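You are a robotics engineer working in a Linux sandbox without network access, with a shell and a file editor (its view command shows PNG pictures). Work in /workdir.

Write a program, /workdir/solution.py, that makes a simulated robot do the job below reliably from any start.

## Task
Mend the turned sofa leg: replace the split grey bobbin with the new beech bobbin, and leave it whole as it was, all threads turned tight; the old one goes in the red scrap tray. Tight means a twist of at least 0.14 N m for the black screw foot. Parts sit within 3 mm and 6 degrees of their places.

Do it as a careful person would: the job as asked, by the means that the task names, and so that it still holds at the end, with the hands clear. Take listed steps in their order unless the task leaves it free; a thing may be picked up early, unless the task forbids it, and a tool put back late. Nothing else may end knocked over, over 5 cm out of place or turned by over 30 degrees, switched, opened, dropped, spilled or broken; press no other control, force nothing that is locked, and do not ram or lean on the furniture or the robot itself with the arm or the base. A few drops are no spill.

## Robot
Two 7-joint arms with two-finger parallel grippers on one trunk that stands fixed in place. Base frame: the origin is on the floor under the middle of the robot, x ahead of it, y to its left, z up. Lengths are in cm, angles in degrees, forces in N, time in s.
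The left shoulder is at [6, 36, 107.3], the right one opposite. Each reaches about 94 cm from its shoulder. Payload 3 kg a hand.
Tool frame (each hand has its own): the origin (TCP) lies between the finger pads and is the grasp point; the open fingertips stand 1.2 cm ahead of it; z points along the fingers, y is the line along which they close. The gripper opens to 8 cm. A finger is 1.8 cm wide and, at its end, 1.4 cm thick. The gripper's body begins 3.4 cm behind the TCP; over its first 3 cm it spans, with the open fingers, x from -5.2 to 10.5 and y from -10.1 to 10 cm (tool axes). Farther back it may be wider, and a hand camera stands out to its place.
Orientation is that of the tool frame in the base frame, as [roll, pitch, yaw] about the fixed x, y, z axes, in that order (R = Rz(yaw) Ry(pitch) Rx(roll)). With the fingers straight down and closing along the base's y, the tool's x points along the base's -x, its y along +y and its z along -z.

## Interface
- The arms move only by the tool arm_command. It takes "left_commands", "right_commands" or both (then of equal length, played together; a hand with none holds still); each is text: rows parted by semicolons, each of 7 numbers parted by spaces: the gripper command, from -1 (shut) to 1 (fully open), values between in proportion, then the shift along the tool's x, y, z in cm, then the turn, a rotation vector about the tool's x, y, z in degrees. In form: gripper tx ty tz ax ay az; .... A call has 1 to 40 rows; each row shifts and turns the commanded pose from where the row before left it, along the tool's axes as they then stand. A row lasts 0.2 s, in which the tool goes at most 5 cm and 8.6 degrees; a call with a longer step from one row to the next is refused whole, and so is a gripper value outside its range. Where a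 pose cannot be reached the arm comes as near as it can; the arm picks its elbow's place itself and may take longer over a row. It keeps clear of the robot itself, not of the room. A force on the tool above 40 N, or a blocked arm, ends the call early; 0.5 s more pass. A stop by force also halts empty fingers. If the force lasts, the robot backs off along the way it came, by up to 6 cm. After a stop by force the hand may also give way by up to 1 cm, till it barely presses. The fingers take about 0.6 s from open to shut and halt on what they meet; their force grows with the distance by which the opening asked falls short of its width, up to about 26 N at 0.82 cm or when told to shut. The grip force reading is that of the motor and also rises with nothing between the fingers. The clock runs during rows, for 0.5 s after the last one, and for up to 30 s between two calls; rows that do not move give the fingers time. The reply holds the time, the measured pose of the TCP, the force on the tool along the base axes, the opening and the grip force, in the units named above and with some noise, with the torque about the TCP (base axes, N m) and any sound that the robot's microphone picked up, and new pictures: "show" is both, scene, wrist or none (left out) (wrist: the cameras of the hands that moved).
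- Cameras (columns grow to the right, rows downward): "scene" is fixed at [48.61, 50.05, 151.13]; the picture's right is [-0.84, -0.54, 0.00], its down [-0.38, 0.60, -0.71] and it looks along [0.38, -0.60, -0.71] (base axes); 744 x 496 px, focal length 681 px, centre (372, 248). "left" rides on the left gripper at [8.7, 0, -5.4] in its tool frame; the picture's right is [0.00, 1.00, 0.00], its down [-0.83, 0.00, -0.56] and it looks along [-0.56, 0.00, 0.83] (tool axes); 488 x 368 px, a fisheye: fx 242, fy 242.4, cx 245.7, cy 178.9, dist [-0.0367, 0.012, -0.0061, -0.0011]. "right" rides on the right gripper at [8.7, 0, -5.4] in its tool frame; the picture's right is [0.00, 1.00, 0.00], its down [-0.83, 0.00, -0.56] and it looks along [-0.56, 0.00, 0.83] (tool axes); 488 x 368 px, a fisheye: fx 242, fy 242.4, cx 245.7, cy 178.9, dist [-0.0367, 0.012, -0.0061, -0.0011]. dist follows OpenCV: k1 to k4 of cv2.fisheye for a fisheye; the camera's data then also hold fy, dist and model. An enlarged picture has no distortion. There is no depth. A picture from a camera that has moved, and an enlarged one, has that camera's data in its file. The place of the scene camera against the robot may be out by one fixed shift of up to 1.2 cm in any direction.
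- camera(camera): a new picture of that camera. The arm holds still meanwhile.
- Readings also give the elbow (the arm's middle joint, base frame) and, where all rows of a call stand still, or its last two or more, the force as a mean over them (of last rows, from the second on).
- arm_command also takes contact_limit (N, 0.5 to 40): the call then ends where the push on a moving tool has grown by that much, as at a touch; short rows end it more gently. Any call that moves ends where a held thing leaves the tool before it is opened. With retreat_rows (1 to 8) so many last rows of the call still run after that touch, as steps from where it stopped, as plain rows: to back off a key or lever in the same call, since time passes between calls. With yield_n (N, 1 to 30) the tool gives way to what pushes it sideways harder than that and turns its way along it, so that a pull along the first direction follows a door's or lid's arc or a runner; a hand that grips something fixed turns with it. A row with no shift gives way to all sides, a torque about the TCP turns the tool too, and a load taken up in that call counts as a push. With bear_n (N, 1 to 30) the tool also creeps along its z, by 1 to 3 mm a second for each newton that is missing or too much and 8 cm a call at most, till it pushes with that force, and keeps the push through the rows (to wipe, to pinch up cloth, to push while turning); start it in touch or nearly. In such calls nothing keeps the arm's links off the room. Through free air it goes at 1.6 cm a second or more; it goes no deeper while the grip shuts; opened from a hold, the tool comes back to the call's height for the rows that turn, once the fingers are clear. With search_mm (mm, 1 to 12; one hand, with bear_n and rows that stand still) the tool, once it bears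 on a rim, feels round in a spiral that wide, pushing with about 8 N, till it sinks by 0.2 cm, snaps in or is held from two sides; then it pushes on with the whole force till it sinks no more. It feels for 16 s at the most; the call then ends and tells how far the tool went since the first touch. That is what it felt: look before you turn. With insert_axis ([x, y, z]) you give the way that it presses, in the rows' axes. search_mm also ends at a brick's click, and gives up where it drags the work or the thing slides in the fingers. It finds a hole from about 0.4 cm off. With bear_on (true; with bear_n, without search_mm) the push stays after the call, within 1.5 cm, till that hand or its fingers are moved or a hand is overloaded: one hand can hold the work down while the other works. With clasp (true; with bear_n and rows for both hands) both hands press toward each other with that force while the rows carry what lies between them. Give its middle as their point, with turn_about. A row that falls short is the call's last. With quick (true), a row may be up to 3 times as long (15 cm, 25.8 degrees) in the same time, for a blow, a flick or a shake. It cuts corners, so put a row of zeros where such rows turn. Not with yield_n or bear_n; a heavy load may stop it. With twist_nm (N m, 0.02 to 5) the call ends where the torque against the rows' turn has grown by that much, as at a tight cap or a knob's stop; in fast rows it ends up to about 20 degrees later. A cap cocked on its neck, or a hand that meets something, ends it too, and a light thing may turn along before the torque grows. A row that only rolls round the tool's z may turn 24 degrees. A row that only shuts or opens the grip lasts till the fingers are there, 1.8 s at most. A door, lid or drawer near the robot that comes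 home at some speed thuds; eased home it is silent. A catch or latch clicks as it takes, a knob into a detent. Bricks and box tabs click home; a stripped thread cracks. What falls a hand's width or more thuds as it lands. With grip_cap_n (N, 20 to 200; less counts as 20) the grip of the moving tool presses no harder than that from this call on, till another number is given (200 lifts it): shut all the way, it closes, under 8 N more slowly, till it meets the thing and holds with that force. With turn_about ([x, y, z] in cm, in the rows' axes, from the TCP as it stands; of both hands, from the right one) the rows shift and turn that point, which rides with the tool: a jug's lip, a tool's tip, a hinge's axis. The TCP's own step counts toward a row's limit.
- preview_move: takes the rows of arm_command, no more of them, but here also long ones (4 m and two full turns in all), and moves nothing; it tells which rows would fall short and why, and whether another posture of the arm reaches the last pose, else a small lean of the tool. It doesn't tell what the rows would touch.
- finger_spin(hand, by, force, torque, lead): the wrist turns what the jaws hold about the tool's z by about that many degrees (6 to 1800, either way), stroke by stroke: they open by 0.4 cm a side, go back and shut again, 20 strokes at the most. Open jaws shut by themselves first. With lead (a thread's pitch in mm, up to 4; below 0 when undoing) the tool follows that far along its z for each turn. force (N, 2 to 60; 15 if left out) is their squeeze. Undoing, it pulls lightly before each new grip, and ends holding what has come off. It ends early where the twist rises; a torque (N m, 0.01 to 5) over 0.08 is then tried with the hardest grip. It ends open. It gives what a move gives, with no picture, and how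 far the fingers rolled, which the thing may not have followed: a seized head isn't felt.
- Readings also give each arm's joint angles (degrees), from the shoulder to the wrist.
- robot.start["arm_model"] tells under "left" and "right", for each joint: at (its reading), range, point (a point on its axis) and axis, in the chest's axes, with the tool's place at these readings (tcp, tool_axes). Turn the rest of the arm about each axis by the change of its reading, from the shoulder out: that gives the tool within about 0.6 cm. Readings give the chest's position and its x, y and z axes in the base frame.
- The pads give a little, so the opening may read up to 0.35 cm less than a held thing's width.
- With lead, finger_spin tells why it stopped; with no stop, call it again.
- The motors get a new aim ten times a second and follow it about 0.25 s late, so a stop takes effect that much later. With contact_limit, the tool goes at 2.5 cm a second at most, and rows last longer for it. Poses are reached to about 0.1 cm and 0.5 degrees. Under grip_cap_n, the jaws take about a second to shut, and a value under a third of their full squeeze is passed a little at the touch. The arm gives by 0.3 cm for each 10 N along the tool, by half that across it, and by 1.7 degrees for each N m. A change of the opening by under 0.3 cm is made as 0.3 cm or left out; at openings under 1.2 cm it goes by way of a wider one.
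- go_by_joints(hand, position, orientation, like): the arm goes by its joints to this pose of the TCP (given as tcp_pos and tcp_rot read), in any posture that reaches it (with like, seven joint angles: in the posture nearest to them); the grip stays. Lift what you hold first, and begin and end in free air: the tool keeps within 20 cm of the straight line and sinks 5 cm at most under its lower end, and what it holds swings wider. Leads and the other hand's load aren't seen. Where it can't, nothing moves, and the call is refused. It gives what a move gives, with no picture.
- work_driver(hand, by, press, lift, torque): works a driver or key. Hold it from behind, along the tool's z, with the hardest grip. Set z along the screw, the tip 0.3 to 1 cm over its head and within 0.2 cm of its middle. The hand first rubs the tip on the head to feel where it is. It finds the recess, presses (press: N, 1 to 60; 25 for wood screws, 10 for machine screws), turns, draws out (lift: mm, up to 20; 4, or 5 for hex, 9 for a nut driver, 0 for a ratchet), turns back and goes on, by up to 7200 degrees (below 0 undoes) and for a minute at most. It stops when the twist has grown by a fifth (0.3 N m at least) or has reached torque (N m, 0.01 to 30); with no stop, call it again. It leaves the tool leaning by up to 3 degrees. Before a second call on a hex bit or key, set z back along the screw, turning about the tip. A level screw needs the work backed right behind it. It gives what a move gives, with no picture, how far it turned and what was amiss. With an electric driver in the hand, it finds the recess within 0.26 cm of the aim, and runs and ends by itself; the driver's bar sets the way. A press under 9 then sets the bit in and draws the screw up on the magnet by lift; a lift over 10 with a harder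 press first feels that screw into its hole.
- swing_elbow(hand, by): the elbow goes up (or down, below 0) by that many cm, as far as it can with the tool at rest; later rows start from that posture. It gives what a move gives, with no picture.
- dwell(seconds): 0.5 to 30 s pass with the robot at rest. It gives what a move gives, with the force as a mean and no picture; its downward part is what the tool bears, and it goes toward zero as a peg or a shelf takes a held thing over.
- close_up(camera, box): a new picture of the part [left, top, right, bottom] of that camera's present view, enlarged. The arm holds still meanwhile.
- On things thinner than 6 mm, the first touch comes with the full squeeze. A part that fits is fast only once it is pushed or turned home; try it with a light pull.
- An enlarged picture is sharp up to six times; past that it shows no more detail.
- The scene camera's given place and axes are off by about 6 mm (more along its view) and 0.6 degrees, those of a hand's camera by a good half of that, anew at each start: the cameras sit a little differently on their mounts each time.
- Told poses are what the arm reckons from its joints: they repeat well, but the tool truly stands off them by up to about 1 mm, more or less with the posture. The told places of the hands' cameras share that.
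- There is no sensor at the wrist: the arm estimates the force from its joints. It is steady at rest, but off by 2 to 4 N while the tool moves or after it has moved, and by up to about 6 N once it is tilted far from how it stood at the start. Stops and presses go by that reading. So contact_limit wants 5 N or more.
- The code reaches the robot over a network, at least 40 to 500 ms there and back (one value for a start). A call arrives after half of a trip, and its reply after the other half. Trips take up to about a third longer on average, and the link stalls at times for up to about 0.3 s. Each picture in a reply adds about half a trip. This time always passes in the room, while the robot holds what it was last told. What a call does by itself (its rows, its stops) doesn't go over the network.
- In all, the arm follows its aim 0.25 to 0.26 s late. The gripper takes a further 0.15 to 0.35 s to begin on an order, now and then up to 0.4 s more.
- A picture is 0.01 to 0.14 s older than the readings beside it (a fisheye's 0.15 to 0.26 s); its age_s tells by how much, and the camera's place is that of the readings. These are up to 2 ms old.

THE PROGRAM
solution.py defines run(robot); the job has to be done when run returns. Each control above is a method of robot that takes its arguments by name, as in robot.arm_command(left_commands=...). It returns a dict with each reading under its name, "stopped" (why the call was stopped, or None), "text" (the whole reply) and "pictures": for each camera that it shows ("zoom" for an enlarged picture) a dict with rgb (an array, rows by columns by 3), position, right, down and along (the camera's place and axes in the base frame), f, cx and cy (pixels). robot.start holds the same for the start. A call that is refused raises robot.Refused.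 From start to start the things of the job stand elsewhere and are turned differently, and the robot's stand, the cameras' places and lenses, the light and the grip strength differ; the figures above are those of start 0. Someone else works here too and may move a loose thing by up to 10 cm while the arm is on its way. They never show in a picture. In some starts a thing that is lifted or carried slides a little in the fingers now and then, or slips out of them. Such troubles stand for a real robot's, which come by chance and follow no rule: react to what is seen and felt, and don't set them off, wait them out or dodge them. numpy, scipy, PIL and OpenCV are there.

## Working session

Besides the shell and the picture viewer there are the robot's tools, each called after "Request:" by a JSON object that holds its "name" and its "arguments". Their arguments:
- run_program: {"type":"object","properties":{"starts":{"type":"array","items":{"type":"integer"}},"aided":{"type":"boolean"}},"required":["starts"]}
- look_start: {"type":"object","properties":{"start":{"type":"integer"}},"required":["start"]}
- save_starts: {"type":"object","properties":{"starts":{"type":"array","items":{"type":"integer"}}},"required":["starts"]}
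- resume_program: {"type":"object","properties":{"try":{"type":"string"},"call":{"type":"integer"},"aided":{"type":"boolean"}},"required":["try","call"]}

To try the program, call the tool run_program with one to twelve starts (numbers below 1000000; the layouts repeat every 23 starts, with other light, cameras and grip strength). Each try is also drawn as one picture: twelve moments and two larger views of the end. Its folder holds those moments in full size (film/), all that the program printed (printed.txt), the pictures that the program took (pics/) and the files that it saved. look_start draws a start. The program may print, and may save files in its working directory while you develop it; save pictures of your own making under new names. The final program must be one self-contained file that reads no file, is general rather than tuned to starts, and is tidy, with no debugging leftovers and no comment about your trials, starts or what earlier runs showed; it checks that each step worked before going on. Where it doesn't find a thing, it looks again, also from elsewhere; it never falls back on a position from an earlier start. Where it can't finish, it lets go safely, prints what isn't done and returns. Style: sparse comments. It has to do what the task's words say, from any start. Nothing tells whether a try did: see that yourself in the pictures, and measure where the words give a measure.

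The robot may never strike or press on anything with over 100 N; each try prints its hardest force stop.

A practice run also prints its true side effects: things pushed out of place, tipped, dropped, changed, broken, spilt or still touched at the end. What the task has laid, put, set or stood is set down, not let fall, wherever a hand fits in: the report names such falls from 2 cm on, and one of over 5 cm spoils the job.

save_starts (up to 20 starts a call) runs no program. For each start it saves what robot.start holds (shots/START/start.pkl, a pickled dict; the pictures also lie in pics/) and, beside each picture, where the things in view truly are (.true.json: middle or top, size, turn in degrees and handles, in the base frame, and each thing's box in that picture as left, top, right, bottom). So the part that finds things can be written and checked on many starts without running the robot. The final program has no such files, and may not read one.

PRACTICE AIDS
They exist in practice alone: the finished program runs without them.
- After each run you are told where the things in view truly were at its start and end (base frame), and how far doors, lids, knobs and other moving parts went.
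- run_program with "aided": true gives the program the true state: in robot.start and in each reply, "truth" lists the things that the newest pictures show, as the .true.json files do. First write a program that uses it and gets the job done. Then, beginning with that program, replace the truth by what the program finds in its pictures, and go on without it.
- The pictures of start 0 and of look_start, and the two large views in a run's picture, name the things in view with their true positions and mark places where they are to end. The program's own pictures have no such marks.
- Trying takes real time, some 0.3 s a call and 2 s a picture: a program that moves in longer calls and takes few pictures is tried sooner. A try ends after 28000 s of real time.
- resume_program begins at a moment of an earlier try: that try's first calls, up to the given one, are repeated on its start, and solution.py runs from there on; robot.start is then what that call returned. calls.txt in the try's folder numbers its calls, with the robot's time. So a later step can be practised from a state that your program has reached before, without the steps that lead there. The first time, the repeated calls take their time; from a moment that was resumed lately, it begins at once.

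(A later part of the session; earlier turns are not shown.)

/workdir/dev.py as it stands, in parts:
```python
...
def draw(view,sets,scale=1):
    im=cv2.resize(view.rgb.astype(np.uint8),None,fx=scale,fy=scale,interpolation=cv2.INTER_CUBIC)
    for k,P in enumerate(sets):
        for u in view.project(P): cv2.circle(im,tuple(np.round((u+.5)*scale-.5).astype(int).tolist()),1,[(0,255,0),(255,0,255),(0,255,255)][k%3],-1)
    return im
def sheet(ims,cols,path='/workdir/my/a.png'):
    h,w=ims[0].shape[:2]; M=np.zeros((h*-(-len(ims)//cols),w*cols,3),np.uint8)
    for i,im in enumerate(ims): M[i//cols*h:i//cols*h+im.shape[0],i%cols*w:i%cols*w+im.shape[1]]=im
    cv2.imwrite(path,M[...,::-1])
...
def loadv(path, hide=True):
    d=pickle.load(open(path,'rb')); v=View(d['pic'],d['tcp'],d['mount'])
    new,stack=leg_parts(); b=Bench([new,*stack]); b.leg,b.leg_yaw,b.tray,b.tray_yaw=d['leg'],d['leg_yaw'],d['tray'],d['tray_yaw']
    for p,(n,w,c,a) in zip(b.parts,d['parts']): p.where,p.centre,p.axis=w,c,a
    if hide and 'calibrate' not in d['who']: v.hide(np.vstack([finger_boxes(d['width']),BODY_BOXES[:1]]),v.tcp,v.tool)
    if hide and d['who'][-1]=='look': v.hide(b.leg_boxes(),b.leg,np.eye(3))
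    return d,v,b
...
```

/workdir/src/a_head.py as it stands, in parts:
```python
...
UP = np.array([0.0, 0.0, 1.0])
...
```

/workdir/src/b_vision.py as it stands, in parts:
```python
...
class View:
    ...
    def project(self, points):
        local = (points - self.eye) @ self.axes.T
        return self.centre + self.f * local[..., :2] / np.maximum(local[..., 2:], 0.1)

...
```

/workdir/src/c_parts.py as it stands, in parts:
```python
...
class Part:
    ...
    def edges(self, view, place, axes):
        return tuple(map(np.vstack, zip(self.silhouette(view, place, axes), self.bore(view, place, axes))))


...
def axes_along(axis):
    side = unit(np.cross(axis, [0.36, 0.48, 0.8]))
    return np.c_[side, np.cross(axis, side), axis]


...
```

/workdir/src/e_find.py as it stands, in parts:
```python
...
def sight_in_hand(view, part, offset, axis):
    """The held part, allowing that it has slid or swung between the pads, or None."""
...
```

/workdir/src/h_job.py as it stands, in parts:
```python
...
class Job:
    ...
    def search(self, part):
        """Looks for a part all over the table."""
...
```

Request:
{"name": "run_program", "arguments": {"starts": [46,49,50,51,53,54,55,56,57,59,63,68], "aided": true}}

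```text
start 46: the program ran to its end; ended at 3288 s after 677 calls; force stops 0; side effects: none; picture: runs/017_start46/film.png
truly, at the start (base frame, cm): new beech bobbin middle [63.3, -0.6, 74.2], turned -139.0 degrees; dark leg collar middle [76.5, 1.5, 77.8], turned -90.0 degrees; grey leg baluster middle [76.5, 1.5, 79.6], turned -90.0 degrees; white leg bead middle [76.5, 1.5, 81.5], turned -90.0 degrees; brass leg ferrule middle [76.5, 1.5, 82.6], turned -90.0 degrees; black screw foot middle [76.5, 1.5, 84.1], turned -90.0 degrees; split grey bobbin middle [76.5, 1.5, 76.0], turned -90.0 degrees; scrap tray top [78.4, -13.1, 73.4], turned -85.0 degrees; green velvet swatch middle [64.0, 28.8, 74.4], turned -90.0 degrees; teal corduroy swatch middle [62.0, 36.4, 74.4], turned -90.0 degrees; ribbed card rest middle [72.0, 32.6, 73.6], turned -90.0 degrees; red canvas swatch middle [78.0, 28.8, 74.4], turned -90.0 degrees; brass post cap middle [60.0, 42.8, 73.6], turned -90.0 degrees; blue twill swatch middle [78.2, 36.4, 74.4], turned -90.0 degrees; red scrap tray middle [78.4, -13.1, 74.4], turned -85.0 degrees; brass post cap middle [60.0, 47.6, 73.6], turned -90.0 degrees
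truly, at the end (base frame, cm): new beech bobbin middle [76.5, 1.5, 76.0], turned -143.0 degrees; dark leg collar middle [76.5, 1.5, 77.8], turned -84.0 degrees; grey leg baluster middle [76.5, 1.5, 79.6], turned -115.0 degrees; white leg bead middle [76.5, 1.5, 81.5], turned -88.0 degrees; brass leg ferrule middle [76.5, 1.5, 82.6], turned -83.0 degrees; black screw foot middle [68.0, 9.5, 73.9], turned 51.0 degrees; split grey bobbin middle [78.4, -13.2, 74.6], turned -160.0 degrees; scrap tray top [78.4, -13.1, 73.4], turned -85.0 degrees; teal corduroy swatch middle [62.0, 36.4, 74.4], turned -90.0 degrees; brass post cap middle [60.0, 42.8, 73.6], turned -90.0 degrees; brass post cap middle [60.0, 47.6, 73.6], turned -90.0 degrees; green velvet swatch middle [64.0, 28.8, 74.4], turned -90.0 degrees; pink linen swatch middle [63.3, 54.0, 74.4], turned -90.0 degrees; ribbed card rest middle [72.0, 32.6, 73.6], turned -90.0 degrees; sample book back board middle [74.2, 45.2, 76.0], turned -90.0 degrees
While trying to put on the collar: the collar has shifted in the fingers
While trying to put on the ferrule: the ferrule is nowhere to be seen
While trying to put on the ferrule: the ferrule is nowhere to be seen
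While trying to put on the ferrule: the ferrule is nowhere to be seen
While trying to put on the ferrule: the ferrule is nowhere to be seen
While trying to put on the ferrule: the ferrule is nowhere to be seen
While trying to put on the ferrule: the ferrule is nowhere to be seen
While trying to put on the ferrule: the ferrule is nowhere to be seen
While trying to put on the ferrule: the ferrule is nowhere to be seen
Not done: put on the ferrule; put on the foot; turn the foot tight
clock 3288.0

start 49: the program ran to its end; ended at 526 s after 264 calls; force stops 0; side effects: none; picture: runs/017_start49/film.png
truly, at the start (base frame, cm): new beech bobbin middle [83.8, 15.0, 74.2], turned -77.0 degrees; dark leg collar middle [76.5, 1.5, 77.8], turned -90.0 degrees; grey leg baluster middle [76.5, 1.5, 79.6], turned -90.0 degrees; white leg bead middle [76.5, 1.5, 81.5], turned -90.0 degrees; brass leg ferrule middle [76.5, 1.5, 82.6], turned -90.0 degrees; black screw foot middle [76.5, 1.5, 84.1], turned -90.0 degrees; split grey bobbin middle [76.5, 1.5, 76.0], turned -90.0 degrees; scrap tray top [76.2, -13.3, 73.4], turned -99.0 degrees; green velvet swatch middle [64.0, 28.8, 74.4], turned -90.0 degrees; teal corduroy swatch middle [62.0, 36.4, 74.4], turned -90.0 degrees; brass post cap middle [60.0, 42.8, 73.6], turned -90.0 degrees; brass post cap middle [60.0, 47.6, 73.6], turned -90.0 degrees; ribbed card rest middle [72.0, 32.6, 73.6], turned -90.0 degrees; red canvas swatch middle [78.0, 28.8, 74.4], turned -90.0 degrees; blue twill swatch middle [78.2, 36.4, 74.4], turned -90.0 degrees; pink linen swatch middle [63.3, 54.0, 74.4], turned -90.0 degrees
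truly, at the end (base frame, cm): new beech bobbin middle [76.5, 1.5, 76.0], turned -90.0 degrees; dark leg collar middle [76.5, 1.5, 77.8], turned -83.0 degrees; grey leg baluster middle [76.5, 1.5, 79.6], turned -87.0 degrees; white leg bead middle [76.5, 1.5, 81.5], turned -84.0 degrees; brass leg ferrule middle [76.5, 1.5, 82.6], turned -83.0 degrees; black screw foot middle [76.5, 1.5, 84.1], turned 73.0 degrees; split grey bobbin middle [76.4, -13.4, 74.6], turned -88.0 degrees; scrap tray top [76.2, -13.3, 73.4], turned -99.0 degrees; teal corduroy swatch middle [62.0, 36.4, 74.4], turned -90.0 degrees; brass post cap middle [60.0, 42.8, 73.6], turned -90.0 degrees; brass post cap middle [60.0, 47.6, 73.6], turned -90.0 degrees; green velvet swatch middle [64.0, 28.8, 74.4], turned -90.0 degrees; pink linen swatch middle [63.3, 54.0, 74.4], turned -90.0 degrees; ribbed card rest middle [72.0, 32.6, 73.6], turned -90.0 degrees; sample book back board middle [74.2, 45.2, 76.0], turned -90.0 degrees
The leg is mended.
clock 526.2

start 50: the program ran to its end; ended at 580 s after 297 calls; force stops 0; side effects: none; picture: runs/017_start50/film.png
truly, at the start (base frame, cm): new beech bobbin middle [65.0, -10.0, 74.2], turned 124.0 degrees; dark leg collar middle [76.5, 1.5, 77.8], turned -90.0 degrees; grey leg baluster middle [76.5, 1.5, 79.6], turned -90.0 degrees; white leg bead middle [76.5, 1.5, 81.5], turned -90.0 degrees; brass leg ferrule middle [76.5, 1.5, 82.6], turned -90.0 degrees; black screw foot middle [76.5, 1.5, 84.1], turned -90.0 degrees; split grey bobbin middle [76.5, 1.5, 76.0], turned -90.0 degrees; scrap tray top [81.4, -12.3, 73.4], turned -92.0 degrees; green velvet swatch middle [64.0, 28.8, 74.4], turned -90.0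 degrees; teal corduroy swatch middle [62.0, 36.4, 74.4], turned -90.0 degrees; ribbed card rest middle [72.0, 32.6, 73.6], turned -90.0 degrees; red canvas swatch middle [78.0, 28.8, 74.4], turned -90.0 degrees; blue twill swatch middle [78.2, 36.4, 74.4], turned -90.0 degrees; brass post cap middle [60.0, 42.8, 73.6], turned -90.0 degrees; brass post cap middle [60.0, 47.6, 73.6], turned -90.0 degrees; sample book back board middle [74.2, 45.2, 76.0], turned -90.0 degrees
truly, at the end (base frame, cm): new beech bobbin middle [76.6, 1.5, 76.0], turned 174.0 degrees; dark leg collar middle [76.5, 1.5, 77.8], turned -94.0 degrees; grey leg baluster middle [76.5, 1.5, 79.6], turned -87.0 degrees; white leg bead middle [76.5, 1.5, 81.5], turned -88.0 degrees; brass leg ferrule middle [76.5, 1.5, 82.6], turned -90.0 degrees; black screw foot middle [76.5, 1.5, 84.1], turned 72.0 degrees; split grey bobbin middle [81.6, -12.6, 74.6], turned -155.0 degrees; scrap tray top [81.3, -12.3, 73.4], turned -92.0 degrees; teal corduroy swatch middle [62.0, 36.4, 74.4], turned -90.0 degrees; brass post cap middle [60.0, 42.8, 73.6], turned -90.0 degrees; brass post cap middle [60.0, 47.6, 73.6], turned -90.0 degrees; green velvet swatch middle [64.0, 28.8, 74.4], turned -90.0 degrees; pink linen swatch middle [63.3, 54.0, 74.4], turned -90.0 degrees; ribbed card rest middle [72.0, 32.6, 73.6], turned -90.0 degrees; sample book back board middle [74.2, 45.2, 76.0], turned -90.0 degrees
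While trying to put on the new bobbin: the new bobbin slipped out of the fingers
While trying to put on the collar: the collar jammed on the rod
The leg is mended.
clock 579.5

start 51: the program ran to its end; ended at 531 s after 298 calls; force stops 0; side effects: none; picture: runs/017_start51/film.png
truly, at the start (base frame, cm): new beech bobbin middle [63.9, -3.0, 74.2], turned 173.0 degrees; dark leg collar middle [76.5, -8.5, 77.8], turned -90.0 degrees; grey leg baluster middle [76.5, -8.5, 79.6], turned -90.0 degrees; white leg bead middle [76.5, -8.5, 81.5], turned -90.0 degrees; brass leg ferrule middle [76.5, -8.5, 82.6], turned -90.0 degrees; black screw foot middle [76.5, -8.5, 84.1], turned -90.0 degrees; split grey bobbin middle [76.5, -8.5, 76.0], turned -90.0 degrees; scrap tray top [64.8, -17.2, 73.4], turned -84.0 degrees; green velvet swatch middle [64.0, 18.8, 74.4], turned -90.0 degrees; teal corduroy swatch middle [62.0, 26.4, 74.4], turned -90.0 degrees; brass post cap middle [60.0, 32.8, 73.6], turned -90.0 degrees; brass post cap middle [60.0, 37.6, 73.6], turned -90.0 degrees; ribbed card rest middle [72.0, 22.6, 73.6], turned -90.0 degrees; red scrap tray middle [64.8, -17.2, 74.4], turned -84.0 degrees; red canvas swatch middle [78.0, 18.8, 74.4], turned -90.0 degrees; blue twill swatch middle [78.2, 26.4, 74.4], turned -90.0 degrees
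truly, at the end (base frame, cm): new beech bobbin middle [76.5, -8.4, 76.0], turned -172.0 degrees; dark leg collar middle [76.5, -8.5, 77.8], turned -89.0 degrees; grey leg baluster middle [76.5, -8.5, 79.6], turned -89.0 degrees; white leg bead middle [76.5, -8.5, 81.5], turned -112.0 degrees; brass leg ferrule middle [76.5, -8.5, 82.6], turned -49.0 degrees; black screw foot middle [76.5, -8.5, 84.1], turned 71.0 degrees; split grey bobbin middle [64.8, -17.3, 74.6], turned -146.0 degrees; scrap tray top [64.8, -17.2, 73.4], turned -84.0 degrees; brass post cap middle [60.0, 37.6, 73.6], turned -90.0 degrees; brass post cap middle [60.0, 32.8, 73.6], turned -90.0 degrees; pink linen swatch middle [63.3, 44.0, 74.4], turned -90.0 degrees; teal corduroy swatch middle [62.0, 26.4, 74.4], turned -90.0 degrees; green velvet swatch middle [64.0, 18.8, 74.4], turned -90.0 degrees; red scrap tray middle [64.8, -17.2, 74.4], turned -84.0 degrees; ribbed card rest middle [72.0, 47.8, 73.6], turned -90.0 degrees; sample book back board middle [74.2, 35.2, 76.0], turned -90.0 degrees
While trying to put on the ferrule: the ferrule has shifted in the fingers
The leg is mended.
clock 531.3

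start 53: the program ran to its end; ended at 672 s after 332 calls; force stops 0; side effects: none; picture: runs/017_start53/film.png
truly, at the start (base frame, cm): new beech bobbin middle [69.9, 12.0, 74.2], turned -89.0 degrees; dark leg collar middle [76.5, 1.5, 77.8], turned -90.0 degrees; grey leg baluster middle [76.5, 1.5, 79.6], turned -90.0 degrees; white leg bead middle [76.5, 1.5, 81.5], turned -90.0 degrees; brass leg ferrule middle [76.5, 1.5, 82.6], turned -90.0 degrees; black screw foot middle [76.5, 1.5, 84.1], turned -90.0 degrees; split grey bobbin middle [76.5, 1.5, 76.0], turned -90.0 degrees; scrap tray top [80.0, -9.9, 73.4], turned -74.0 degrees; green velvet swatch middle [64.0, 28.8, 74.4], turned -90.0 degrees; teal corduroy swatch middle [62.0, 36.4, 74.4], turned -90.0 degrees; brass post cap middle [60.0, 42.8, 73.6], turned -90.0 degrees; ribbed card rest middle [72.0, 32.6, 73.6], turned -90.0 degrees; red canvas swatch middle [78.0, 28.8, 74.4], turned -90.0 degrees; brass post cap middle [60.0, 47.6, 73.6], turned -90.0 degrees; blue twill swatch middle [78.2, 36.4, 74.4], turned -90.0 degrees; sample book back board middle [74.2, 45.2, 76.0], turned -90.0 degrees
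truly, at the end (base frame, cm): new beech bobbin middle [76.5, 1.5, 76.0], turned -86.0 degrees; dark leg collar middle [76.5, 1.5, 77.8], turned -81.0 degrees; grey leg baluster middle [76.5, 1.5, 79.6], turned -84.0 degrees; white leg bead middle [76.5, 1.5, 81.5], turned -89.0 degrees; brass leg ferrule middle [76.5, 1.5, 82.6], turned 49.0 degrees; black screw foot middle [76.5, 1.5, 84.1], turned 73.0 degrees; split grey bobbin middle [80.4, -10.2, 74.6], turned -141.0 degrees; scrap tray top [80.0, -9.9, 73.4], turned -74.0 degrees; teal corduroy swatch middle [62.0, 36.4, 74.4], turned -90.0 degrees; brass post cap middle [60.0, 42.8, 73.6], turned -90.0 degrees; brass post cap middle [60.0, 47.6, 73.6], turned -90.0 degrees; green velvet swatch middle [64.0, 28.8, 74.4], turned -90.0 degrees; pink linen swatch middle [63.3, 54.0, 74.4], turned -90.0 degrees; ribbed card rest middle [72.0, 32.6, 73.6], turned -90.0 degrees; sample book back board middle [74.2, 45.2, 76.0], turned -90.0 degrees
While trying to put on the collar: the collar jammed on the rod
While trying to put on the collar: the collar missed the rod
While trying to put on the ferrule: the ferrule slipped out of the fingers
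The leg is mended.
clock 671.6

start 54: the program ran to its end; ended at 293 s after 148 calls; force stops 0; side effects: none; picture: runs/017_start54/film.png
truly, at the start (base frame, cm): new beech bobbin middle [82.5, 11.5, 74.2], turned -134.0 degrees; dark leg collar middle [76.5, -3.5, 77.8], turned -90.0 degrees; grey leg baluster middle [76.5, -3.5, 79.6], turned -90.0 degrees; white leg bead middle [76.5, -3.5, 81.5], turned -90.0 degrees; brass leg ferrule middle [76.5, -3.5, 82.6], turned -90.0 degrees; black screw foot middle [76.5, -3.5, 84.1], turned -90.0 degrees; split grey bobbin middle [76.5, -3.5, 76.0], turned -90.0 degrees; scrap tray top [75.4, -15.1, 73.4], turned -83.0 degrees; green velvet swatch middle [64.0, 23.8, 74.4], turned -90.0 degrees; teal corduroy swatch middle [62.0, 31.4, 74.4], turned -90.0 degrees; red canvas swatch middle [78.0, 23.8, 74.4], turned -90.0 degrees; ribbed card rest middle [72.0, 27.6, 73.6], turned -90.0 degrees; blue twill swatch middle [78.2, 31.4, 74.4], turned -90.0 degrees; red scrap tray middle [75.4, -15.1, 74.4], turned -83.0 degrees; brass post cap middle [60.0, 37.8, 73.6], turned -90.0 degrees; sample book back board middle [74.2, 40.2, 76.0], turned -90.0 degrees
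truly, at the end (base frame, cm): new beech bobbin middle [86.4, 6.8, 74.2], turned -19.0 degrees; dark leg collar middle [60.2, 6.0, 73.5], turned -71.0 degrees; grey leg baluster middle [63.6, -10.5, 74.3], turned -108.0 degrees; white leg bead middle [73.1, 10.6, 73.6], turned -90.0 degrees; brass leg ferrule middle [68.0, 4.6, 73.5], turned -82.0 degrees; black screw foot middle [66.6, -2.9, 73.9], turned -3.0 degrees; split grey bobbin middle [75.5, -15.2, 74.6], turned -56.0 degrees; scrap tray top [75.4, -15.1, 73.4], turned -83.0 degrees; brass post cap middle [60.0, 37.8, 73.6], turned -90.0 degrees; brass post cap middle [60.0, 42.6, 73.6], turned -90.0 degrees; teal corduroy swatch middle [62.0, 31.4, 74.4], turned -90.0 degrees; pink linen swatch middle [63.3, 49.0, 74.4], turned -90.0 degrees; green velvet swatch middle [64.0, 23.8, 74.4], turned -90.0 degrees; ribbed card rest middle [72.0, 27.6, 73.6], turned -90.0 degrees; sample book back board middle [74.2, 40.2, 76.0], turned -90.0 degrees
While trying to put on the new bobbin: the new bobbin slipped out of the fingers
While trying to put on the new bobbin: the new bobbin is out of reach
While trying to put on the new bobbin: the new bobbin is out of reach
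While trying to put on the new bobbin: the new bobbin is out of reach
While trying to put on the new bobbin: the new bobbin is out of reach
While trying to put on the new bobbin: the new bobbin is out of reach
While trying to put on the new bobbin: the new bobbin is out of reach
While trying to put on the new bobbin: the new bobbin is out of reach
Not done: put on the new bobbin; put on the collar; put on the baluster; put on the bead; put on the ferrule; put on the foot; turn the foot tight
clock 292.9

start 55: the program ran to its end; ended at 251 s after 118 calls; force stops 0; side effects: none; picture: runs/017_start55/film.png
truly, at the start (base frame, cm): new beech bobbin middle [81.5, 11.6, 74.2], turned 159.0 degrees; dark leg collar middle [76.5, 1.5, 77.8], turned -90.0 degrees; grey leg baluster middle [76.5, 1.5, 79.6], turned -90.0 degrees; white leg bead middle [76.5, 1.5, 81.5], turned -90.0 degrees; brass leg ferrule middle [76.5, 1.5, 82.6], turned -90.0 degrees; black screw foot middle [76.5, 1.5, 84.1], turned -90.0 degrees; split grey bobbin middle [76.5, 1.5, 76.0], turned -90.0 degrees; scrap tray top [75.2, -12.1, 73.4], turned -106.0 degrees; red scrap tray middle [75.2, -12.1, 74.4], turned -106.0 degrees; green velvet swatch middle [64.0, 28.8, 74.4], turned -90.0 degrees; teal corduroy swatch middle [62.0, 36.4, 74.4], turned -90.0 degrees
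truly, at the end (base frame, cm): new beech bobbin middle [81.5, 11.6, 74.2], turned 159.0 degrees; dark leg collar middle [60.5, 10.9, 73.5], turned -69.0 degrees; grey leg baluster middle [72.5, 15.6, 74.3], turned -101.0 degrees; white leg bead middle [65.0, -5.4, 73.6], turned -91.0 degrees; brass leg ferrule middle [68.1, 9.6, 73.5], turned -88.0 degrees; black screw foot middle [66.4, 2.1, 73.9], turned 68.0 degrees; split grey bobbin middle [75.1, -12.2, 74.6], turned -84.0 degrees; scrap tray top [75.2, -12.1, 73.4], turned -106.0 degrees; teal corduroy swatch middle [62.0, 36.4, 74.4], turned -90.0 degrees; brass post cap middle [60.0, 42.8, 73.6], turned -90.0 degrees; brass post cap middle [60.0, 47.6, 73.6], turned -90.0 degrees; green velvet swatch middle [64.0, 28.8, 74.4], turned -90.0 degrees; pink linen swatch middle [63.3, 54.0, 74.4], turned -90.0 degrees; ribbed card rest middle [72.0, 32.6, 73.6], turned -90.0 degrees; sample book back board middle [74.2, 45.2, 76.0], turned -90.0 degrees
While trying to put on the new bobbin: the new bobbin is out of reach
While trying to put on the new bobbin: the new bobbin is out of reach
While trying to put on the new bobbin: the new bobbin is out of reach
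While trying to put on the new bobbin: the new bobbin is out of reach
While trying to put on the new bobbin: the new bobbin is out of reach
While trying to put on the new bobbin: the new bobbin is out of reach
While trying to put on the new bobbin: the new bobbin is out of reach
While trying to put on the new bobbin: the new bobbin is out of reach
Not done: put on the new bobbin; put on the collar; put on the baluster; put on the bead; put on the ferrule; put on the foot; turn the foot tight
clock 251.1

start 56: the program ran to its end; ended at 573 s after 267 calls; force stops 0; side effects: none; picture: runs/017_start56/film.png
truly, at the start (base frame, cm): new beech bobbin middle [81.3, 15.1, 74.2], turned 48.0 degrees; dark leg collar middle [76.5, 1.5, 77.8], turned -90.0 degrees; grey leg baluster middle [76.5, 1.5, 79.6], turned -90.0 degrees; white leg bead middle [76.5, 1.5, 81.5], turned -90.0 degrees; brass leg ferrule middle [76.5, 1.5, 82.6], turned -90.0 degrees; black screw foot middle [76.5, 1.5, 84.1], turned -90.0 degrees; split grey bobbin middle [76.5, 1.5, 76.0], turned -90.0 degrees; scrap tray top [72.4, -11.8, 73.4], turned -62.0 degrees; green velvet swatch middle [64.0, 28.8, 74.4], turned -90.0 degrees; teal corduroy swatch middle [62.0, 36.4, 74.4], turned -90.0 degrees; brass post cap middle [60.0, 42.8, 73.6], turned -90.0 degrees; red scrap tray middle [72.4, -11.8, 74.4], turned -62.0 degrees
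truly, at the end (base frame, cm): new beech bobbin middle [76.5, 1.5, 76.0], turned 13.0 degrees; dark leg collar middle [76.5, 1.5, 77.8], turned -76.0 degrees; grey leg baluster middle [76.5, 1.5, 79.6], turned -90.0 degrees; white leg bead middle [76.5, 1.5, 81.5], turned -76.0 degrees; brass leg ferrule middle [76.5, 1.5, 82.6], turned -89.0 degrees; black screw foot middle [76.5, 1.5, 84.1], turned 76.0 degrees; split grey bobbin middle [72.2, -11.9, 74.6], turned -133.0 degrees; scrap tray top [72.4, -11.8, 73.4], turned -62.0 degrees; teal corduroy swatch middle [62.0, 36.4, 74.4], turned -90.0 degrees; brass post cap middle [60.0, 42.8, 73.6], turned -90.0 degrees; brass post cap middle [60.0, 47.6, 73.6], turned -90.0 degrees; green velvet swatch middle [64.0, 28.8, 74.4], turned -90.0 degrees; pink linen swatch middle [63.3, 54.0, 74.4], turned -90.0 degrees; ribbed card rest middle [72.0, 32.6, 73.6], turned -90.0 degrees
The leg is mended.
clock 572.9

start 57: the program ran to its end; ended at 353 s after 147 calls; force stops 0; side effects: none; picture: runs/017_start57/film.png
truly, at the start (base frame, cm): new beech bobbin middle [68.3, 19.4, 74.2], turned 52.0 degrees; dark leg collar middle [76.5, 1.5, 77.8], turned -90.0 degrees; grey leg baluster middle [76.5, 1.5, 79.6], turned -90.0 degrees; white leg bead middle [76.5, 1.5, 81.5], turned -90.0 degrees; brass leg ferrule middle [76.5, 1.5, 82.6], turned -90.0 degrees; black screw foot middle [76.5, 1.5, 84.1], turned -90.0 degrees; split grey bobbin middle [76.5, 1.5, 76.0], turned -90.0 degrees; scrap tray top [73.2, -12.4, 73.4], turned -79.0 degrees; green velvet swatch middle [64.0, 28.8, 74.4], turned -90.0 degrees; teal corduroy swatch middle [62.0, 36.4, 74.4], turned -90.0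 degrees; brass post cap middle [60.0, 42.8, 73.6], turned -90.0 degrees; red scrap tray middle [73.2, -12.4, 74.4], turned -79.0 degrees; ribbed card rest middle [72.0, 32.6, 73.6], turned -90.0 degrees; brass post cap middle [60.0, 47.6, 73.6], turned -90.0 degrees; red canvas swatch middle [78.0, 28.8, 74.4], turned -90.0 degrees; blue twill swatch middle [78.2, 36.4, 74.4], turned -90.0 degrees
truly, at the end (base frame, cm): new beech bobbin middle [68.3, 19.4, 74.2], turned 52.0 degrees; dark leg collar middle [60.6, -11.4, 73.5], turned -117.0 degrees; grey leg baluster middle [58.9, 11.0, 74.3], turned -75.0 degrees; white leg bead middle [62.0, -3.9, 73.6], turned -99.0 degrees; brass leg ferrule middle [68.1, 9.5, 73.5], turned -88.0 degrees; black screw foot middle [66.5, 2.0, 73.9], turned 67.0 degrees; split grey bobbin middle [76.5, 1.5, 76.0], turned -84.0 degrees; scrap tray top [73.2, -12.4, 73.4], turned -79.0 degrees; teal corduroy swatch middle [62.0, 36.4, 74.4], turned -90.0 degrees; brass post cap middle [60.0, 42.8, 73.6], turned -90.0 degrees; brass post cap middle [60.0, 47.6, 73.6], turned -90.0 degrees; green velvet swatch middle [64.0, 28.8, 74.4], turned -90.0 degrees; pink linen swatch middle [63.3, 54.0, 74.4], turned -90.0 degrees; ribbed card rest middle [72.0, 32.6, 73.6], turned -90.0 degrees; sample book back board middle [74.2, 45.2, 76.0], turned -90.0 degrees
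While trying to put the split bobbin into the tray: the split bobbin slipped out of the fingers
While trying to put the split bobbin into the tray: the split bobbin is out of reach
While trying to put the split bobbin into the tray: the split bobbin is out of reach
While trying to put the split bobbin into the tray: the split bobbin is out of reach
While trying to put the split bobbin into the tray: the split bobbin is out of reach
While trying to put the split bobbin into the tray: the split bobbin is out of reach
While trying to put the split bobbin into the tray: the split bobbin is out of reach
While trying to put the split bobbin into the tray: the split bobbin is out of reach
Not done: put the split bobbin into the tray; put on the new bobbin; put on the collar; put on the baluster; put on the bead; put on the ferrule; put on the foot; turn the foot tight
clock 352.8

start 59: the program ran to its end; ended at 580 s after 311 calls; force stops 0; side effects: none; picture: runs/017_start59/film.png
truly, at the start (base frame, cm): new beech bobbin middle [59.1, 0.6, 74.2], turned -14.0 degrees; dark leg collar middle [76.5, 1.5, 77.8], turned -90.0 degrees; grey leg baluster middle [76.5, 1.5, 79.6], turned -90.0 degrees; white leg bead middle [76.5, 1.5, 81.5], turned -90.0 degrees; brass leg ferrule middle [76.5, 1.5, 82.6], turned -90.0 degrees; black screw foot middle [76.5, 1.5, 84.1], turned -90.0 degrees; split grey bobbin middle [76.5, 1.5, 76.0], turned -90.0 degrees; scrap tray top [73.6, -12.3, 73.4], turned -90.0 degrees; green velvet swatch middle [64.0, 28.8, 74.4], turned -90.0 degrees; teal corduroy swatch middle [62.0, 36.4, 74.4], turned -90.0 degrees; brass post cap middle [60.0, 42.8, 73.6], turned -90.0 degrees; ribbed card rest middle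 [72.0, 32.6, 73.6], turned -90.0 degrees; brass post cap middle [60.0, 47.6, 73.6], turned -90.0 degrees; red canvas swatch middle [78.0, 28.8, 74.4], turned -90.0 degrees; blue twill swatch middle [78.2, 36.4, 74.4], turned -90.0 degrees; sample book back board middle [74.2, 45.2, 76.0], turned -90.0 degrees
truly, at the end (base frame, cm): new beech bobbin middle [76.5, 1.5, 76.0], turned -3.0 degrees; dark leg collar middle [76.5, 1.5, 77.8], turned -80.0 degrees; grey leg baluster middle [76.5, 1.5, 79.6], turned -71.0 degrees; white leg bead middle [76.5, 1.5, 81.5], turned -72.0 degrees; brass leg ferrule middle [76.5, 1.5, 82.6], turned -86.0 degrees; black screw foot middle [76.5, 1.5, 84.1], turned 75.0 degrees; split grey bobbin middle [73.8, -12.3, 74.6], turned -164.0 degrees; scrap tray top [73.6, -12.3, 73.4], turned -90.0 degrees; teal corduroy swatch middle [62.0, 36.4, 74.4], turned -90.0 degrees; brass post cap middle [60.0, 42.8, 73.6], turned -90.0 degrees; brass post cap middle [60.0, 47.6, 73.6], turned -90.0 degrees; green velvet swatch middle [64.0, 28.8, 74.4], turned -90.0 degrees; pink linen swatch middle [63.3, 54.0, 74.4], turned -90.0 degrees; ribbed card rest middle [72.0, 32.6, 73.6], turned -90.0 degrees; sample book back board middle [74.2, 45.2, 76.0], turned -90.0 degrees
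While trying to put on the new bobbin: the new bobbin missed the rod
While trying to put on the collar: the collar jammed on the rod
While trying to put on the bead: the bead has shifted in the fingers
The leg is mended.
clock 580.0

start 63: the program ran to its end; ended at 574 s after 338 calls; force stops 0; side effects: none; picture: runs/017_start63/film.png
truly, at the start (base frame, cm): new beech bobbin middle [71.3, -12.4, 74.2], turned 110.0 degrees; dark leg collar middle [76.5, 1.5, 77.8], turned -90.0 degrees; grey leg baluster middle [76.5, 1.5, 79.6], turned -90.0 degrees; white leg bead middle [76.5, 1.5, 81.5], turned -90.0 degrees; brass leg ferrule middle [76.5, 1.5, 82.6], turned -90.0 degrees; black screw foot middle [76.5, 1.5, 84.1], turned -90.0 degrees; split grey bobbin middle [76.5, 1.5, 76.0], turned -90.0 degrees; scrap tray top [81.5, -12.5, 73.4], turned -90.0 degrees; green velvet swatch middle [64.0, 28.8, 74.4], turned -90.0 degrees; teal corduroy swatch middle [62.0, 36.4, 74.4], turned -90.0 degrees; brass post cap middle [60.0, 42.8, 73.6], turned -90.0 degrees; ribbed card rest middle [72.0, 32.6, 73.6], turned -90.0 degrees; red canvas swatch middle [78.0, 28.8, 74.4], turned -90.0 degrees; brass post cap middle [60.0, 47.6, 73.6], turned -90.0 degrees; blue twill swatch middle [78.2, 36.4, 74.4], turned -90.0 degrees; red scrap tray middle [81.5, -12.5, 74.4], turned -90.0 degrees
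truly, at the end (base frame, cm): new beech bobbin middle [76.5, 1.5, 76.0], turned 118.0 degrees; dark leg collar middle [76.5, 1.5, 77.8], turned -80.0 degrees; grey leg baluster middle [76.5, 1.5, 79.6], turned -86.0 degrees; white leg bead middle [76.5, 1.5, 81.5], turned -90.0 degrees; brass leg ferrule middle [68.0, -5.5, 73.5], turned -89.0 degrees; black screw foot middle [66.6, 2.0, 73.9], turned 67.0 degrees; split grey bobbin middle [81.8, -12.4, 74.6], turned -159.0 degrees; scrap tray top [81.5, -12.5, 73.4], turned -90.0 degrees; teal corduroy swatch middle [62.0, 36.4, 74.4], turned -90.0 degrees; brass post cap middle [60.0, 42.8, 73.6], turned -90.0 degrees; brass post cap middle [60.0, 47.6, 73.6], turned -90.0 degrees; green velvet swatch middle [64.0, 28.8, 74.4], turned -90.0 degrees; pink linen swatch middle [63.3, 54.0, 74.4], turned -90.0 degrees; ribbed card rest middle [72.0, 32.6, 73.6], turned -90.0 degrees; sample book back board middle [74.2, 45.2, 76.0], turned -90.0 degrees
While trying to put on the ferrule: the ferrule has shifted in the fingers
While trying to put on the ferrule: the ferrule has shifted in the fingers
While trying to put on the ferrule: the ferrule has shifted in the fingers
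While trying to put on the ferrule: the ferrule has shifted in the fingers
While trying to put on the ferrule: the ferrule has shifted in the fingers
While trying to put on the ferrule: the ferrule has shifted in the fingers
While trying to put on the ferrule: the ferrule has shifted in the fingers
While trying to put on the ferrule: the ferrule has shifted in the fingers
Not done: put on the ferrule; put on the foot; turn the foot tight
clock 573.7

start 68: the program ran to its end; ended at 2338 s after 563 calls; force stops 0; side effects: none; picture: runs/017_start68/film.png
truly, at the start (base frame, cm): new beech bobbin middle [83.2, 7.5, 74.2], turned -171.0 degrees; dark leg collar middle [76.5, -3.5, 77.8], turned -90.0 degrees; grey leg baluster middle [76.5, -3.5, 79.6], turned -90.0 degrees; white leg bead middle [76.5, -3.5, 81.5], turned -90.0 degrees; brass leg ferrule middle [76.5, -3.5, 82.6], turned -90.0 degrees; black screw foot middle [76.5, -3.5, 84.1], turned -90.0 degrees; split grey bobbin middle [76.5, -3.5, 76.0], turned -90.0 degrees; scrap tray top [66.7, 9.9, 73.4], turned -74.0 degrees; green velvet swatch middle [64.0, 23.8, 74.4], turned -90.0 degrees; teal corduroy swatch middle [62.0, 31.4, 74.4], turned -90.0 degrees; red scrap tray middle [66.7, 9.9, 74.4], turned -74.0 degrees; brass post cap middle [60.0, 37.8, 73.6], turned -90.0 degrees; ribbed card rest middle [72.0, 27.6, 73.6], turned -90.0 degrees; red canvas swatch middle [78.0, 23.8, 74.4], turned -90.0 degrees; brass post cap middle [60.0, 42.6, 73.6], turned -90.0 degrees; blue twill swatch middle [78.2, 31.4, 74.4], turned -90.0 degrees
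truly, at the end (base frame, cm): new beech bobbin middle [76.6, -3.5, 76.0], turned -173.0 degrees; dark leg collar middle [76.5, -3.5, 77.8], turned -86.0 degrees; grey leg baluster middle [76.5, -3.5, 79.6], turned -89.0 degrees; white leg bead middle [76.5, -3.5, 81.5], turned -88.0 degrees; brass leg ferrule middle [76.5, -3.5, 82.6], turned -89.0 degrees; black screw foot middle [66.5, -3.0, 73.9], turned 65.0 degrees; split grey bobbin middle [66.7, 9.9, 74.6], turned -144.0 degrees; scrap tray top [66.7, 9.9, 73.4], turned -74.0 degrees; brass post cap middle [60.0, 37.8, 73.6], turned -90.0 degrees; brass post cap middle [60.0, 42.6, 73.6], turned -90.0 degrees; teal corduroy swatch middle [62.0, 31.4, 74.4], turned -90.0 degrees; pink linen swatch middle [63.3, 49.0, 74.4], turned -90.0 degrees; green velvet swatch middle [64.0, 23.8, 74.4], turned -90.0 degrees; ribbed card rest middle [72.0, 27.6, 73.6], turned -90.0 degrees; sample book back board middle [74.2, 40.2, 76.0], turned -90.0 degrees
While trying to put on the bead: the bead jammed on the rod
While trying to put on the ferrule: the ferrule has shifted in the fingers
While trying to put on the ferrule: the ferrule has shifted in the fingers
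While trying to put on the ferrule: the ferrule has shifted in the fingers
While trying to put on the ferrule: the ferrule is nowhere to be seen
While trying to put on the ferrule: the ferrule is nowhere to be seen
While trying to put on the ferrule: the ferrule is nowhere to be seen
While trying to put on the ferrule: the ferrule is nowhere to be seen
While trying to put on the ferrule: the ferrule is nowhere to be seen
Not done: put on the ferrule; put on the foot; turn the foot tight
clock 2338.4
```

```bash
cd /workdir && cat > ctx.py <<'EOF'
import sys,re
run=sys.argv[1]; pat=sys.argv[2]; b=int(sys.argv[3]); a=int(sys.argv[4]); mx=int(sys.argv[5]) if len(sys.argv)>5 else 3
L=[re.sub(r' +',' ',l.rstrip()).replace('[ ','[').replace('arm_command stopped: stopped in ','').replace(' (right hand)','').replace('bring/','') for l in open(f'runs/{run}/dev.txt')]
hits=[i for i,l in enumerate(L) if re.search(pat,l)][:mx]; keep=sorted({j for i in hits for j in range(max(0,i-b),min(len(L),i+a+1))})
print('==',run)
for k,j in enumerate(keep):
    if k and keep[k-1]!=j-1: print('..')
    print(L[j][:150])
EOF
python3 ctx.py 017_start46 'TROUBLE' 6 1 2; python3 ctx.py 017_start46 'search ferrule' 8 3 1; python3 ctx.py 017_start63 'TROUBLE' 4 0 2;  python3 ctx.py 017_start68 'TROUBLE' 6 0 4; python3 ctx.py 017_start68 'search ferrule' 8 1 1
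```

```text
== 017_start46
 306.5 view 18 thread call 152
 306.5 find_rod_tip [76.55 1.47 0. ]
 306.5 sight_in_hand collar [73.66 -0.03 85.35] ax[-0. -0.01 1. ] share 0.93 mis 0.38 err [0.06 -0.03 -0.05] tilt 1 0.8s
 311.2 call 154 row 8: the force on the to [76.47, 1.44, 85.47]
 314.9 view 19 thread call 158
 314.9 sight_in_hand collar [76.56 1.46 83.68] ax[0.12 0.09 0.99] share 0.95 mis 0.56 err [0.06 -0.04 -0.02] tilt 9 0.8s
 317.4 TROUBLE in thread the collar has shifted in the fingers
 317.4 park collar right call 159
..
 807.2 view 60 search/look_down/look call 304
 807.2 sight_anywhere ferrule None true [76.5 1.5 82.6] tilt 0 26.4s
 836.8 view 61 search/look_down/look call 306
 836.8 sight_anywhere ferrule None true [76.5 1.5 82.6] tilt 0 24.6s
 865.4 view 62 search/look_down/look call 308
 865.4 sight_anywhere ferrule None true [76.5 1.5 82.6] tilt 0 23.8s
 865.4 TROUBLE in search the ferrule is nowhere to be seen
 865.4 search ferrule right call 308
== 017_start46
 437.7 view 34 thread call 241
 437.7 find_rod_tip [76.56 1.5 0. ]
 437.7 sight_in_hand ferrule [73.64 -0.08 85.23] ax[-0.05 -0.01 1. ] share 0.85 mis 0.90 err [-0.06 -0.08 -0.17] tilt 0 0.7s
 448.1 view 35 thread call 249
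 448.1 sight_in_hand ferrule [76.57 1.42 83.68] ax[-0.04 -0.02 1. ] share 0.94 mis 0.93 err [-0.03 -0.08 -0.22] tilt 0 0.7s
 450.7 call 250 row 3: the force on the to [76.49, 1.39, 84.23]
 456.1 view 36 thread call 255
 456.1 sight_near ferrule None true [76.5 1.5 82.6] tilt 0 0.1s
 456.1 search ferrule right call 255
 459.4 view 37 search/look_down/look call 258
 459.4 sight_anywhere ferrule None true [76.5 1.5 82.6] tilt 0 2.1s
 463.8 view 38 search/look_down/look call 260
== 017_start63
 386.4 thread ferrule right call 210
 389.9 view 30 thread call 213
 389.9 find_rod_tip [76.55 1.53 0. ]
 389.9 sight_in_hand ferrule [73.79 0. 85.07] ax[-0.08 -0.04 1. ] share 0.79 mis 1.01 err [-0.01 0. -0.23] tilt 0 0.7s
 389.9 TROUBLE in thread the ferrule has shifted in the fingers
..
 408.6 thread ferrule right call 225
 412.9 view 33 thread call 229
 412.9 find_rod_tip [76.58 1.52 0. ]
 412.9 sight_in_hand ferrule [73.57 -0.05 85.18] ax[-0.09 0. 1. ] share 0.80 mis 1.17 err [-0.03 -0.05 -0.12] tilt 0 0.7s
 412.9 TROUBLE in thread the ferrule has shifted in the fingers
== 017_start68
 382.3 sight_in_hand bead [73.57 -4.99 85.54] ax[0. -0. 1.] share 0.94 mis 0.93 err [0.07 0.01 0.14] tilt 0 0.8s
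 387.9 call 207 row 7: the force on the to [76.46, -3.5, 85.58]
 391.7 view 28 thread call 211
 391.7 sight_in_hand bead [76.53 -3.48 83.79] ax[-0. -0. 1.] share 0.93 mis 0.87 err [0.03 -0.08 0.09] tilt 0 0.7s
 393.9 call 212 row 3: the force on the to [76.47, -3.54, 84.36]
 396.1 call 214 row 3: the force on the to [76.45, -3.57, 84.32]
 397.4 TROUBLE in thread the bead jammed on the rod
..
 418.0 grasp ferrule [67.96 -10.57 74.7 ] az22 t40 r0 right call 231
 422.6 -> None w 2.42 [68.05 -10.69 78.81]
 422.6 thread ferrule right call 234
 426.9 view 33 thread call 238
 426.9 find_rod_tip [76.54 -3.45 0. ]
 426.9 sight_in_hand ferrule [73.49 -4.96 85.35] ax[-0.08 0.03 1. ] share 0.90 mis 1.09 err [0.09 -0.06 -0.05] tilt 1 0.7s
 426.9 TROUBLE in thread the ferrule has shifted in the fingers
..
 440.9 grasp ferrule [67.94 -10.57 74.7 ] az22 t40 r0 right call 247
 445.5 -> None w 2.42 [67.92 -10.56 78.89]
 445.5 thread ferrule right call 250
 449.6 view 36 thread call 254
 449.6 find_rod_tip [76.65 -3.51 0. ]
 449.6 sight_in_hand ferrule [73.55 -5. 85.22] ax[-0.08 0.01 1. ] share 0.86 mis 1.08 err [0.05 -0.1 0.02] tilt 0 0.7s
 449.6 TROUBLE in thread the ferrule has shifted in the fingers
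..
 463.5 grasp ferrule [67.84 -10.62 74.7 ] az22 t40 r0 right call 263
 468.1 -> None w 2.46 [67.84 -10.64 78.87]
 468.1 thread ferrule right call 266
 472.3 view 39 thread call 270
 472.3 find_rod_tip [76.65 -3.52 0. ]
 472.3 sight_in_hand ferrule [73.58 -5. 85.23] ax[-0.1 0.01 1. ] share 0.86 mis 1.13 err [0.08 -0.1 -0.07] tilt 0 0.7s
 472.3 TROUBLE in thread the ferrule has shifted in the fingers
== 017_start68
 495.1 find_rod_tip [76.53 -3.48 0. ]
 495.1 sight_in_hand ferrule [73.57 -4.98 85.22] ax[-0.05 -0.01 1. ] share 0.88 mis 1.10 err [-0.03 -0.08 -0.08] tilt 0 0.7s
 503.9 view 43 thread call 293
 503.9 sight_in_hand ferrule [76.46 -3.53 83.64] ax[-0.04 -0.02 1. ] share 0.91 mis 0.85 err [-0.04 -0.13 -0.06] tilt 0 0.6s
 506.4 call 294 row 3: the force on the to [76.45, -3.55, 84.36]
 508.6 call 296 row 2: the force on the to [76.47, -3.52, 84.42]
 511.0 view 44 thread call 299
 511.0 sight_near ferrule None true [76.5 -3.5 82.6] tilt 0 0.1s
 511.0 search ferrule right call 299
 514.1 view 45 search/look_down/look call 302
```

```bash
cd /workdir && jl(){ echo "== $1"; awk -v a=$2 -v b=$3 '$1>=a && $1<=b' runs/$1/joints.txt | sed 's/  */ /g; s/\[ /[/g; s/arm_c //' | cut -c1-130; }; jl 017_start46 151 159; jl 017_start68 203 216; for r in 50 53 59; do python3 ctx.py 017_start$r 'TROUBLE.*(jammed|missed|shifted)' 7 0 3 | grep -v view; done
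```

```text
== 017_start46
151 306.5 r [73.53 -0.1 86.53] err [0.02 0.07 0.03] az28 t40 [24 45 0 100 -26 -6 -157] [32 -24 124] [-2 0 1] 4.22
153 308.9 r [76.43 1.41 86.31] err [0. 0.01 0.03] az28 t40 [22 50 3 91 -26 -1 -158] [33 -24 121] [0 0 2] 4.22
154 311.2 r [76.47 1.44 85.47] err [0.04 0.04 0.61] az28 t40 [23 51 3 90 -26 -1 -158] [33 -24 121] [-2 0 2] 4.22
155 312.3 r [76.51 1.46 85.6 ] err [0.04 0.02 0.03] az28 t40 [23 51 3 90 -26 -1 -158] [33 -24 121] [-1 0 2] 4.22
156 313.8 r [76.47 1.41 84.86] err [0. -0.03 0.01] az28 t40 [23 52 2 90 -26 -2 -158] [33 -24 120] [-3 -2 3] 4.22
157 314.9 r [76.46 1.42 84.85] err [-0.01 -0.02 -0. ] az28 t40 [23 52 2 90 -26 -2 -158] [33 -24 120] [-3 -2 3] 4.22
159 317.4 r [76.47 1.42 87.25] err [0.04 0.02 -0.03] az28 t40 [21 49 5 91 -27 0 -158] [33 -25 122] [-1 0 0] 4.22
== 017_start68
203 382.3 r [73.48 -5.03 86.5 ] err [0.03 -0.05 0. ] az25 t40 [23 42 -2 106 -24 -8 -158] [31 -26 125] [3 0 0] 3.2
205 384.8 r [76.43 -3.6 86.1 ] err [0.01 -0.12 -0.06] az25 t40 [21 47 1 97 -24 -4 -159] [33 -26 123] [2 -2 0] 3.2
206 385.8 r [76.42 -3.47 86.2 ] err [-0. 0.01 0.04] az25 t40 [21 47 1 97 -24 -4 -159] [33 -26 123] [3 -2 1] 3.2
207 387.9 r [76.46 -3.5 85.58] err [0.04 -0.02 0.85] az25 t40 [21 48 0 96 -24 -4 -159] [33 -26 122] [4 -2 1] 3.16
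208 388.9 r [76.38 -3.46 85.69] err [-0.08 0.04 0.01] az25 t40 [21 48 0 97 -24 -4 -159] [33 -26 123] [4 -2 0] 3.16
209 390.6 r [76.44 -3.51 84.79] err [-0.02 -0.01 0.04] az25 t40 [22 49 0 96 -24 -5 -158] [33 -25 122] [5 -4 1] 3.16
210 391.7 r [76.44 -3.51 84.77] err [-0.02 -0.01 0.02] az25 t40 [22 49 0 96 -24 -5 -158] [33 -25 122] [5 -4 0] 3.16
212 393.9 r [76.47 -3.54 84.36] err [0.01 -0.04 1.88] az25 t40 [22 49 0 96 -25 -5 -158] [33 -25 122] [4 -3 0] 3.16
213 395.0 r [76.43 -3.55 84.38] err [-0.04 -0.01 -0.08] az25 t40 [22 49 0 96 -24 -5 -158] [33 -25 122] [5 -5 -2] 3.16
214 396.1 r [76.45 -3.57 84.32] err [-0.02 -0.03 1.74] az25 t40 [22 49 0 96 -25 -5 -158] [33 -25 122] [3 -2 -1] 3.16
215 397.4 r [76.36 -3.33 87.18] err [-0.06 0.15 0.02] az25 t40 [20 46 2 97 -26 -3 -158] [33 -26 123] [3 -2 0] 3.16
216 398.7 r [73.39 -4.92 87.16] err [-0.04 -0.05 -0. ] az25 t40 [24 41 -3 106 -26 -8 -155] [31 -25 126] [5 -2 0] 3.16
== 017_start50
 337.2 find_rod_tip [76.42 1.58 0. ]
 337.2 sight_in_hand collar [73.51 0.11 85.26] ax[0.01 0.01 1. ] share 0.95 mis 0.48 err [-0.09 0.11 -0.04] tilt 0 0.7s
 342.9 sight_in_hand collar [76.44 1.66 83.76] ax[0.01 0.01 1. ] share 0.99 mis 0.30 err [-0.06 0.06 -0.04] tilt 0 0.8s
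 345.3 call 174 row 3: the force on the to [76.32, 1.6, 84.4]
 347.6 call 176 row 2: the force on the to [76.32, 1.59, 84.39]
 348.9 TROUBLE in thread the collar jammed on the rod
== 017_start53
 337.6 sight_in_hand collar [73.46 0.02 85.19] ax[0.01 0. 1. ] share 0.90 mis 0.44 err [-0.04 0.02 -0.01] tilt 0 0.7s
 342.6 call 163 row 7: the force on the to [76.42, 1.62, 85.65]
 346.8 sight_in_hand collar [76.43 1.53 83.71] ax[0.01 0. 1. ] share 0.90 mis 0.45 err [0.03 0.03 0.01] tilt 0 0.8s
 349.7 call 168 row 3: the force on the to [76.45, 1.57, 84.46]
 353.0 call 170 row 6: the force on the to [76.47, 1.54, 82.91]
 355.7 call 172 row 3: the force on the to [76.46, 1.52, 82.62]
 359.0 TROUBLE in thread the collar jammed on the rod
 359.0 thread collar right call 174
 361.9 find_rod_tip [76.5 1.6 0. ]
 361.9 sight_in_hand collar [73.53 0.06 85.3 ] ax[0. -0.01 1. ] share 0.92 mis 0.52 err [-0.07 0.06 0. ] tilt 0 0.7s
 372.2 call 183 row 8: the force on the to [76.57, 1.58, 85.58]
 375.3 call 185 row 5: the force on the to [76.56, 1.57, 85.55]
 377.8 TROUBLE in thread the collar missed the rod
== 017_start59
 263.5 -> None w 4.73 [58.94 0.63 78.9 ]
 263.5 thread new bobbin right call 125
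 267.3 find_rod_tip [76.46 1.51 0. ]
 267.3 sight_in_hand new bobbin [73.54 -0.05 85.96] ax[-0.01 -0.01 1. ] share 0.90 mis 0.33 err [-0.06 0.05 -0.04] tilt 0 0.8s
 276.0 call 134 row 6: the force on the to [76.53, 1.49, 85.68]
 278.4 call 136 row 3: the force on the to [76.49, 1.5, 85.69]
 280.6 TROUBLE in thread the new bobbin missed the rod
..
 315.1 find_rod_tip [76.47 1.51 0. ]
 315.1 sight_in_hand collar [73.34 -0.12 85.31] ax[-0.01 -0.01 1. ] share 0.87 mis 0.62 err [-0.06 -0.02 0.01] tilt 1 0.7s
 323.9 sight_in_hand collar [76.46 1.54 83.63] ax[-0. -0. 1.] share 0.87 mis 0.53 err [-0.04 -0.06 -0.07] tilt 1 0.7s
 326.3 call 169 row 4: the force on the to [76.63, 1.6, 84.37]
 328.5 call 171 row 2: the force on the to [76.6, 1.58, 84.32]
 330.0 TROUBLE in thread the collar jammed on the rod
..
 383.9 sight_near bead [60.54 11.03 73.58] ax[-0.01 -0.01 1. ] share 0.94 mis 0.24 err [-0.06 0.03 -0.02] tilt 0 1.0s
 386.2 grasp bead [60.46 10.96 74.7 ] az41 t40 r0 right call 211
 391.3 -> None w 3.2 [60.5 10.9 78.96]
 391.3 thread bead right call 214
 395.1 find_rod_tip [76.44 1.53 0. ]
 395.1 sight_in_hand bead [73.78 0.08 85.24] ax[-0.03 0.08 1. ] share 0.92 mis 0.72 err [-0.02 -0.02 0.04] tilt 5 0.8s
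 395.1 TROUBLE in thread the bead has shifted in the fingers
```

```bash
cd /workdir && cat > t9.py <<'EOF'
from dev import *
ims=[]
for f in ['017_start63/v030','017_start68/v033','017_start46/v035','017_start46/v036','017_start46/v018','017_start46/v019']:
    d,v,b=loadv(f'runs/{f}.pkl'); name='ferrule' if 'v01' not in f else 'collar'
    part=[p for p in b.parts if p.name==name][0]
    if d['held']: s=sight_in_hand(v,part,d['held'][1],d['held'][2]); c,a=s.centre,s.axis
    else: c,a=part.centre,UP
    im=draw(v,[part.edges(v,c,axes_along(a))[0]],2); u=(v.project(c)*2).astype(int); h=200
    im=np.pad(im,((h,h),(h,h),(0,0)))[u[1]:u[1]+2*h,u[0]:u[0]+2*h]; ims.append(im)
sheet(ims,3)
EOF
python3 t9.py
```

```text
(no output)
```

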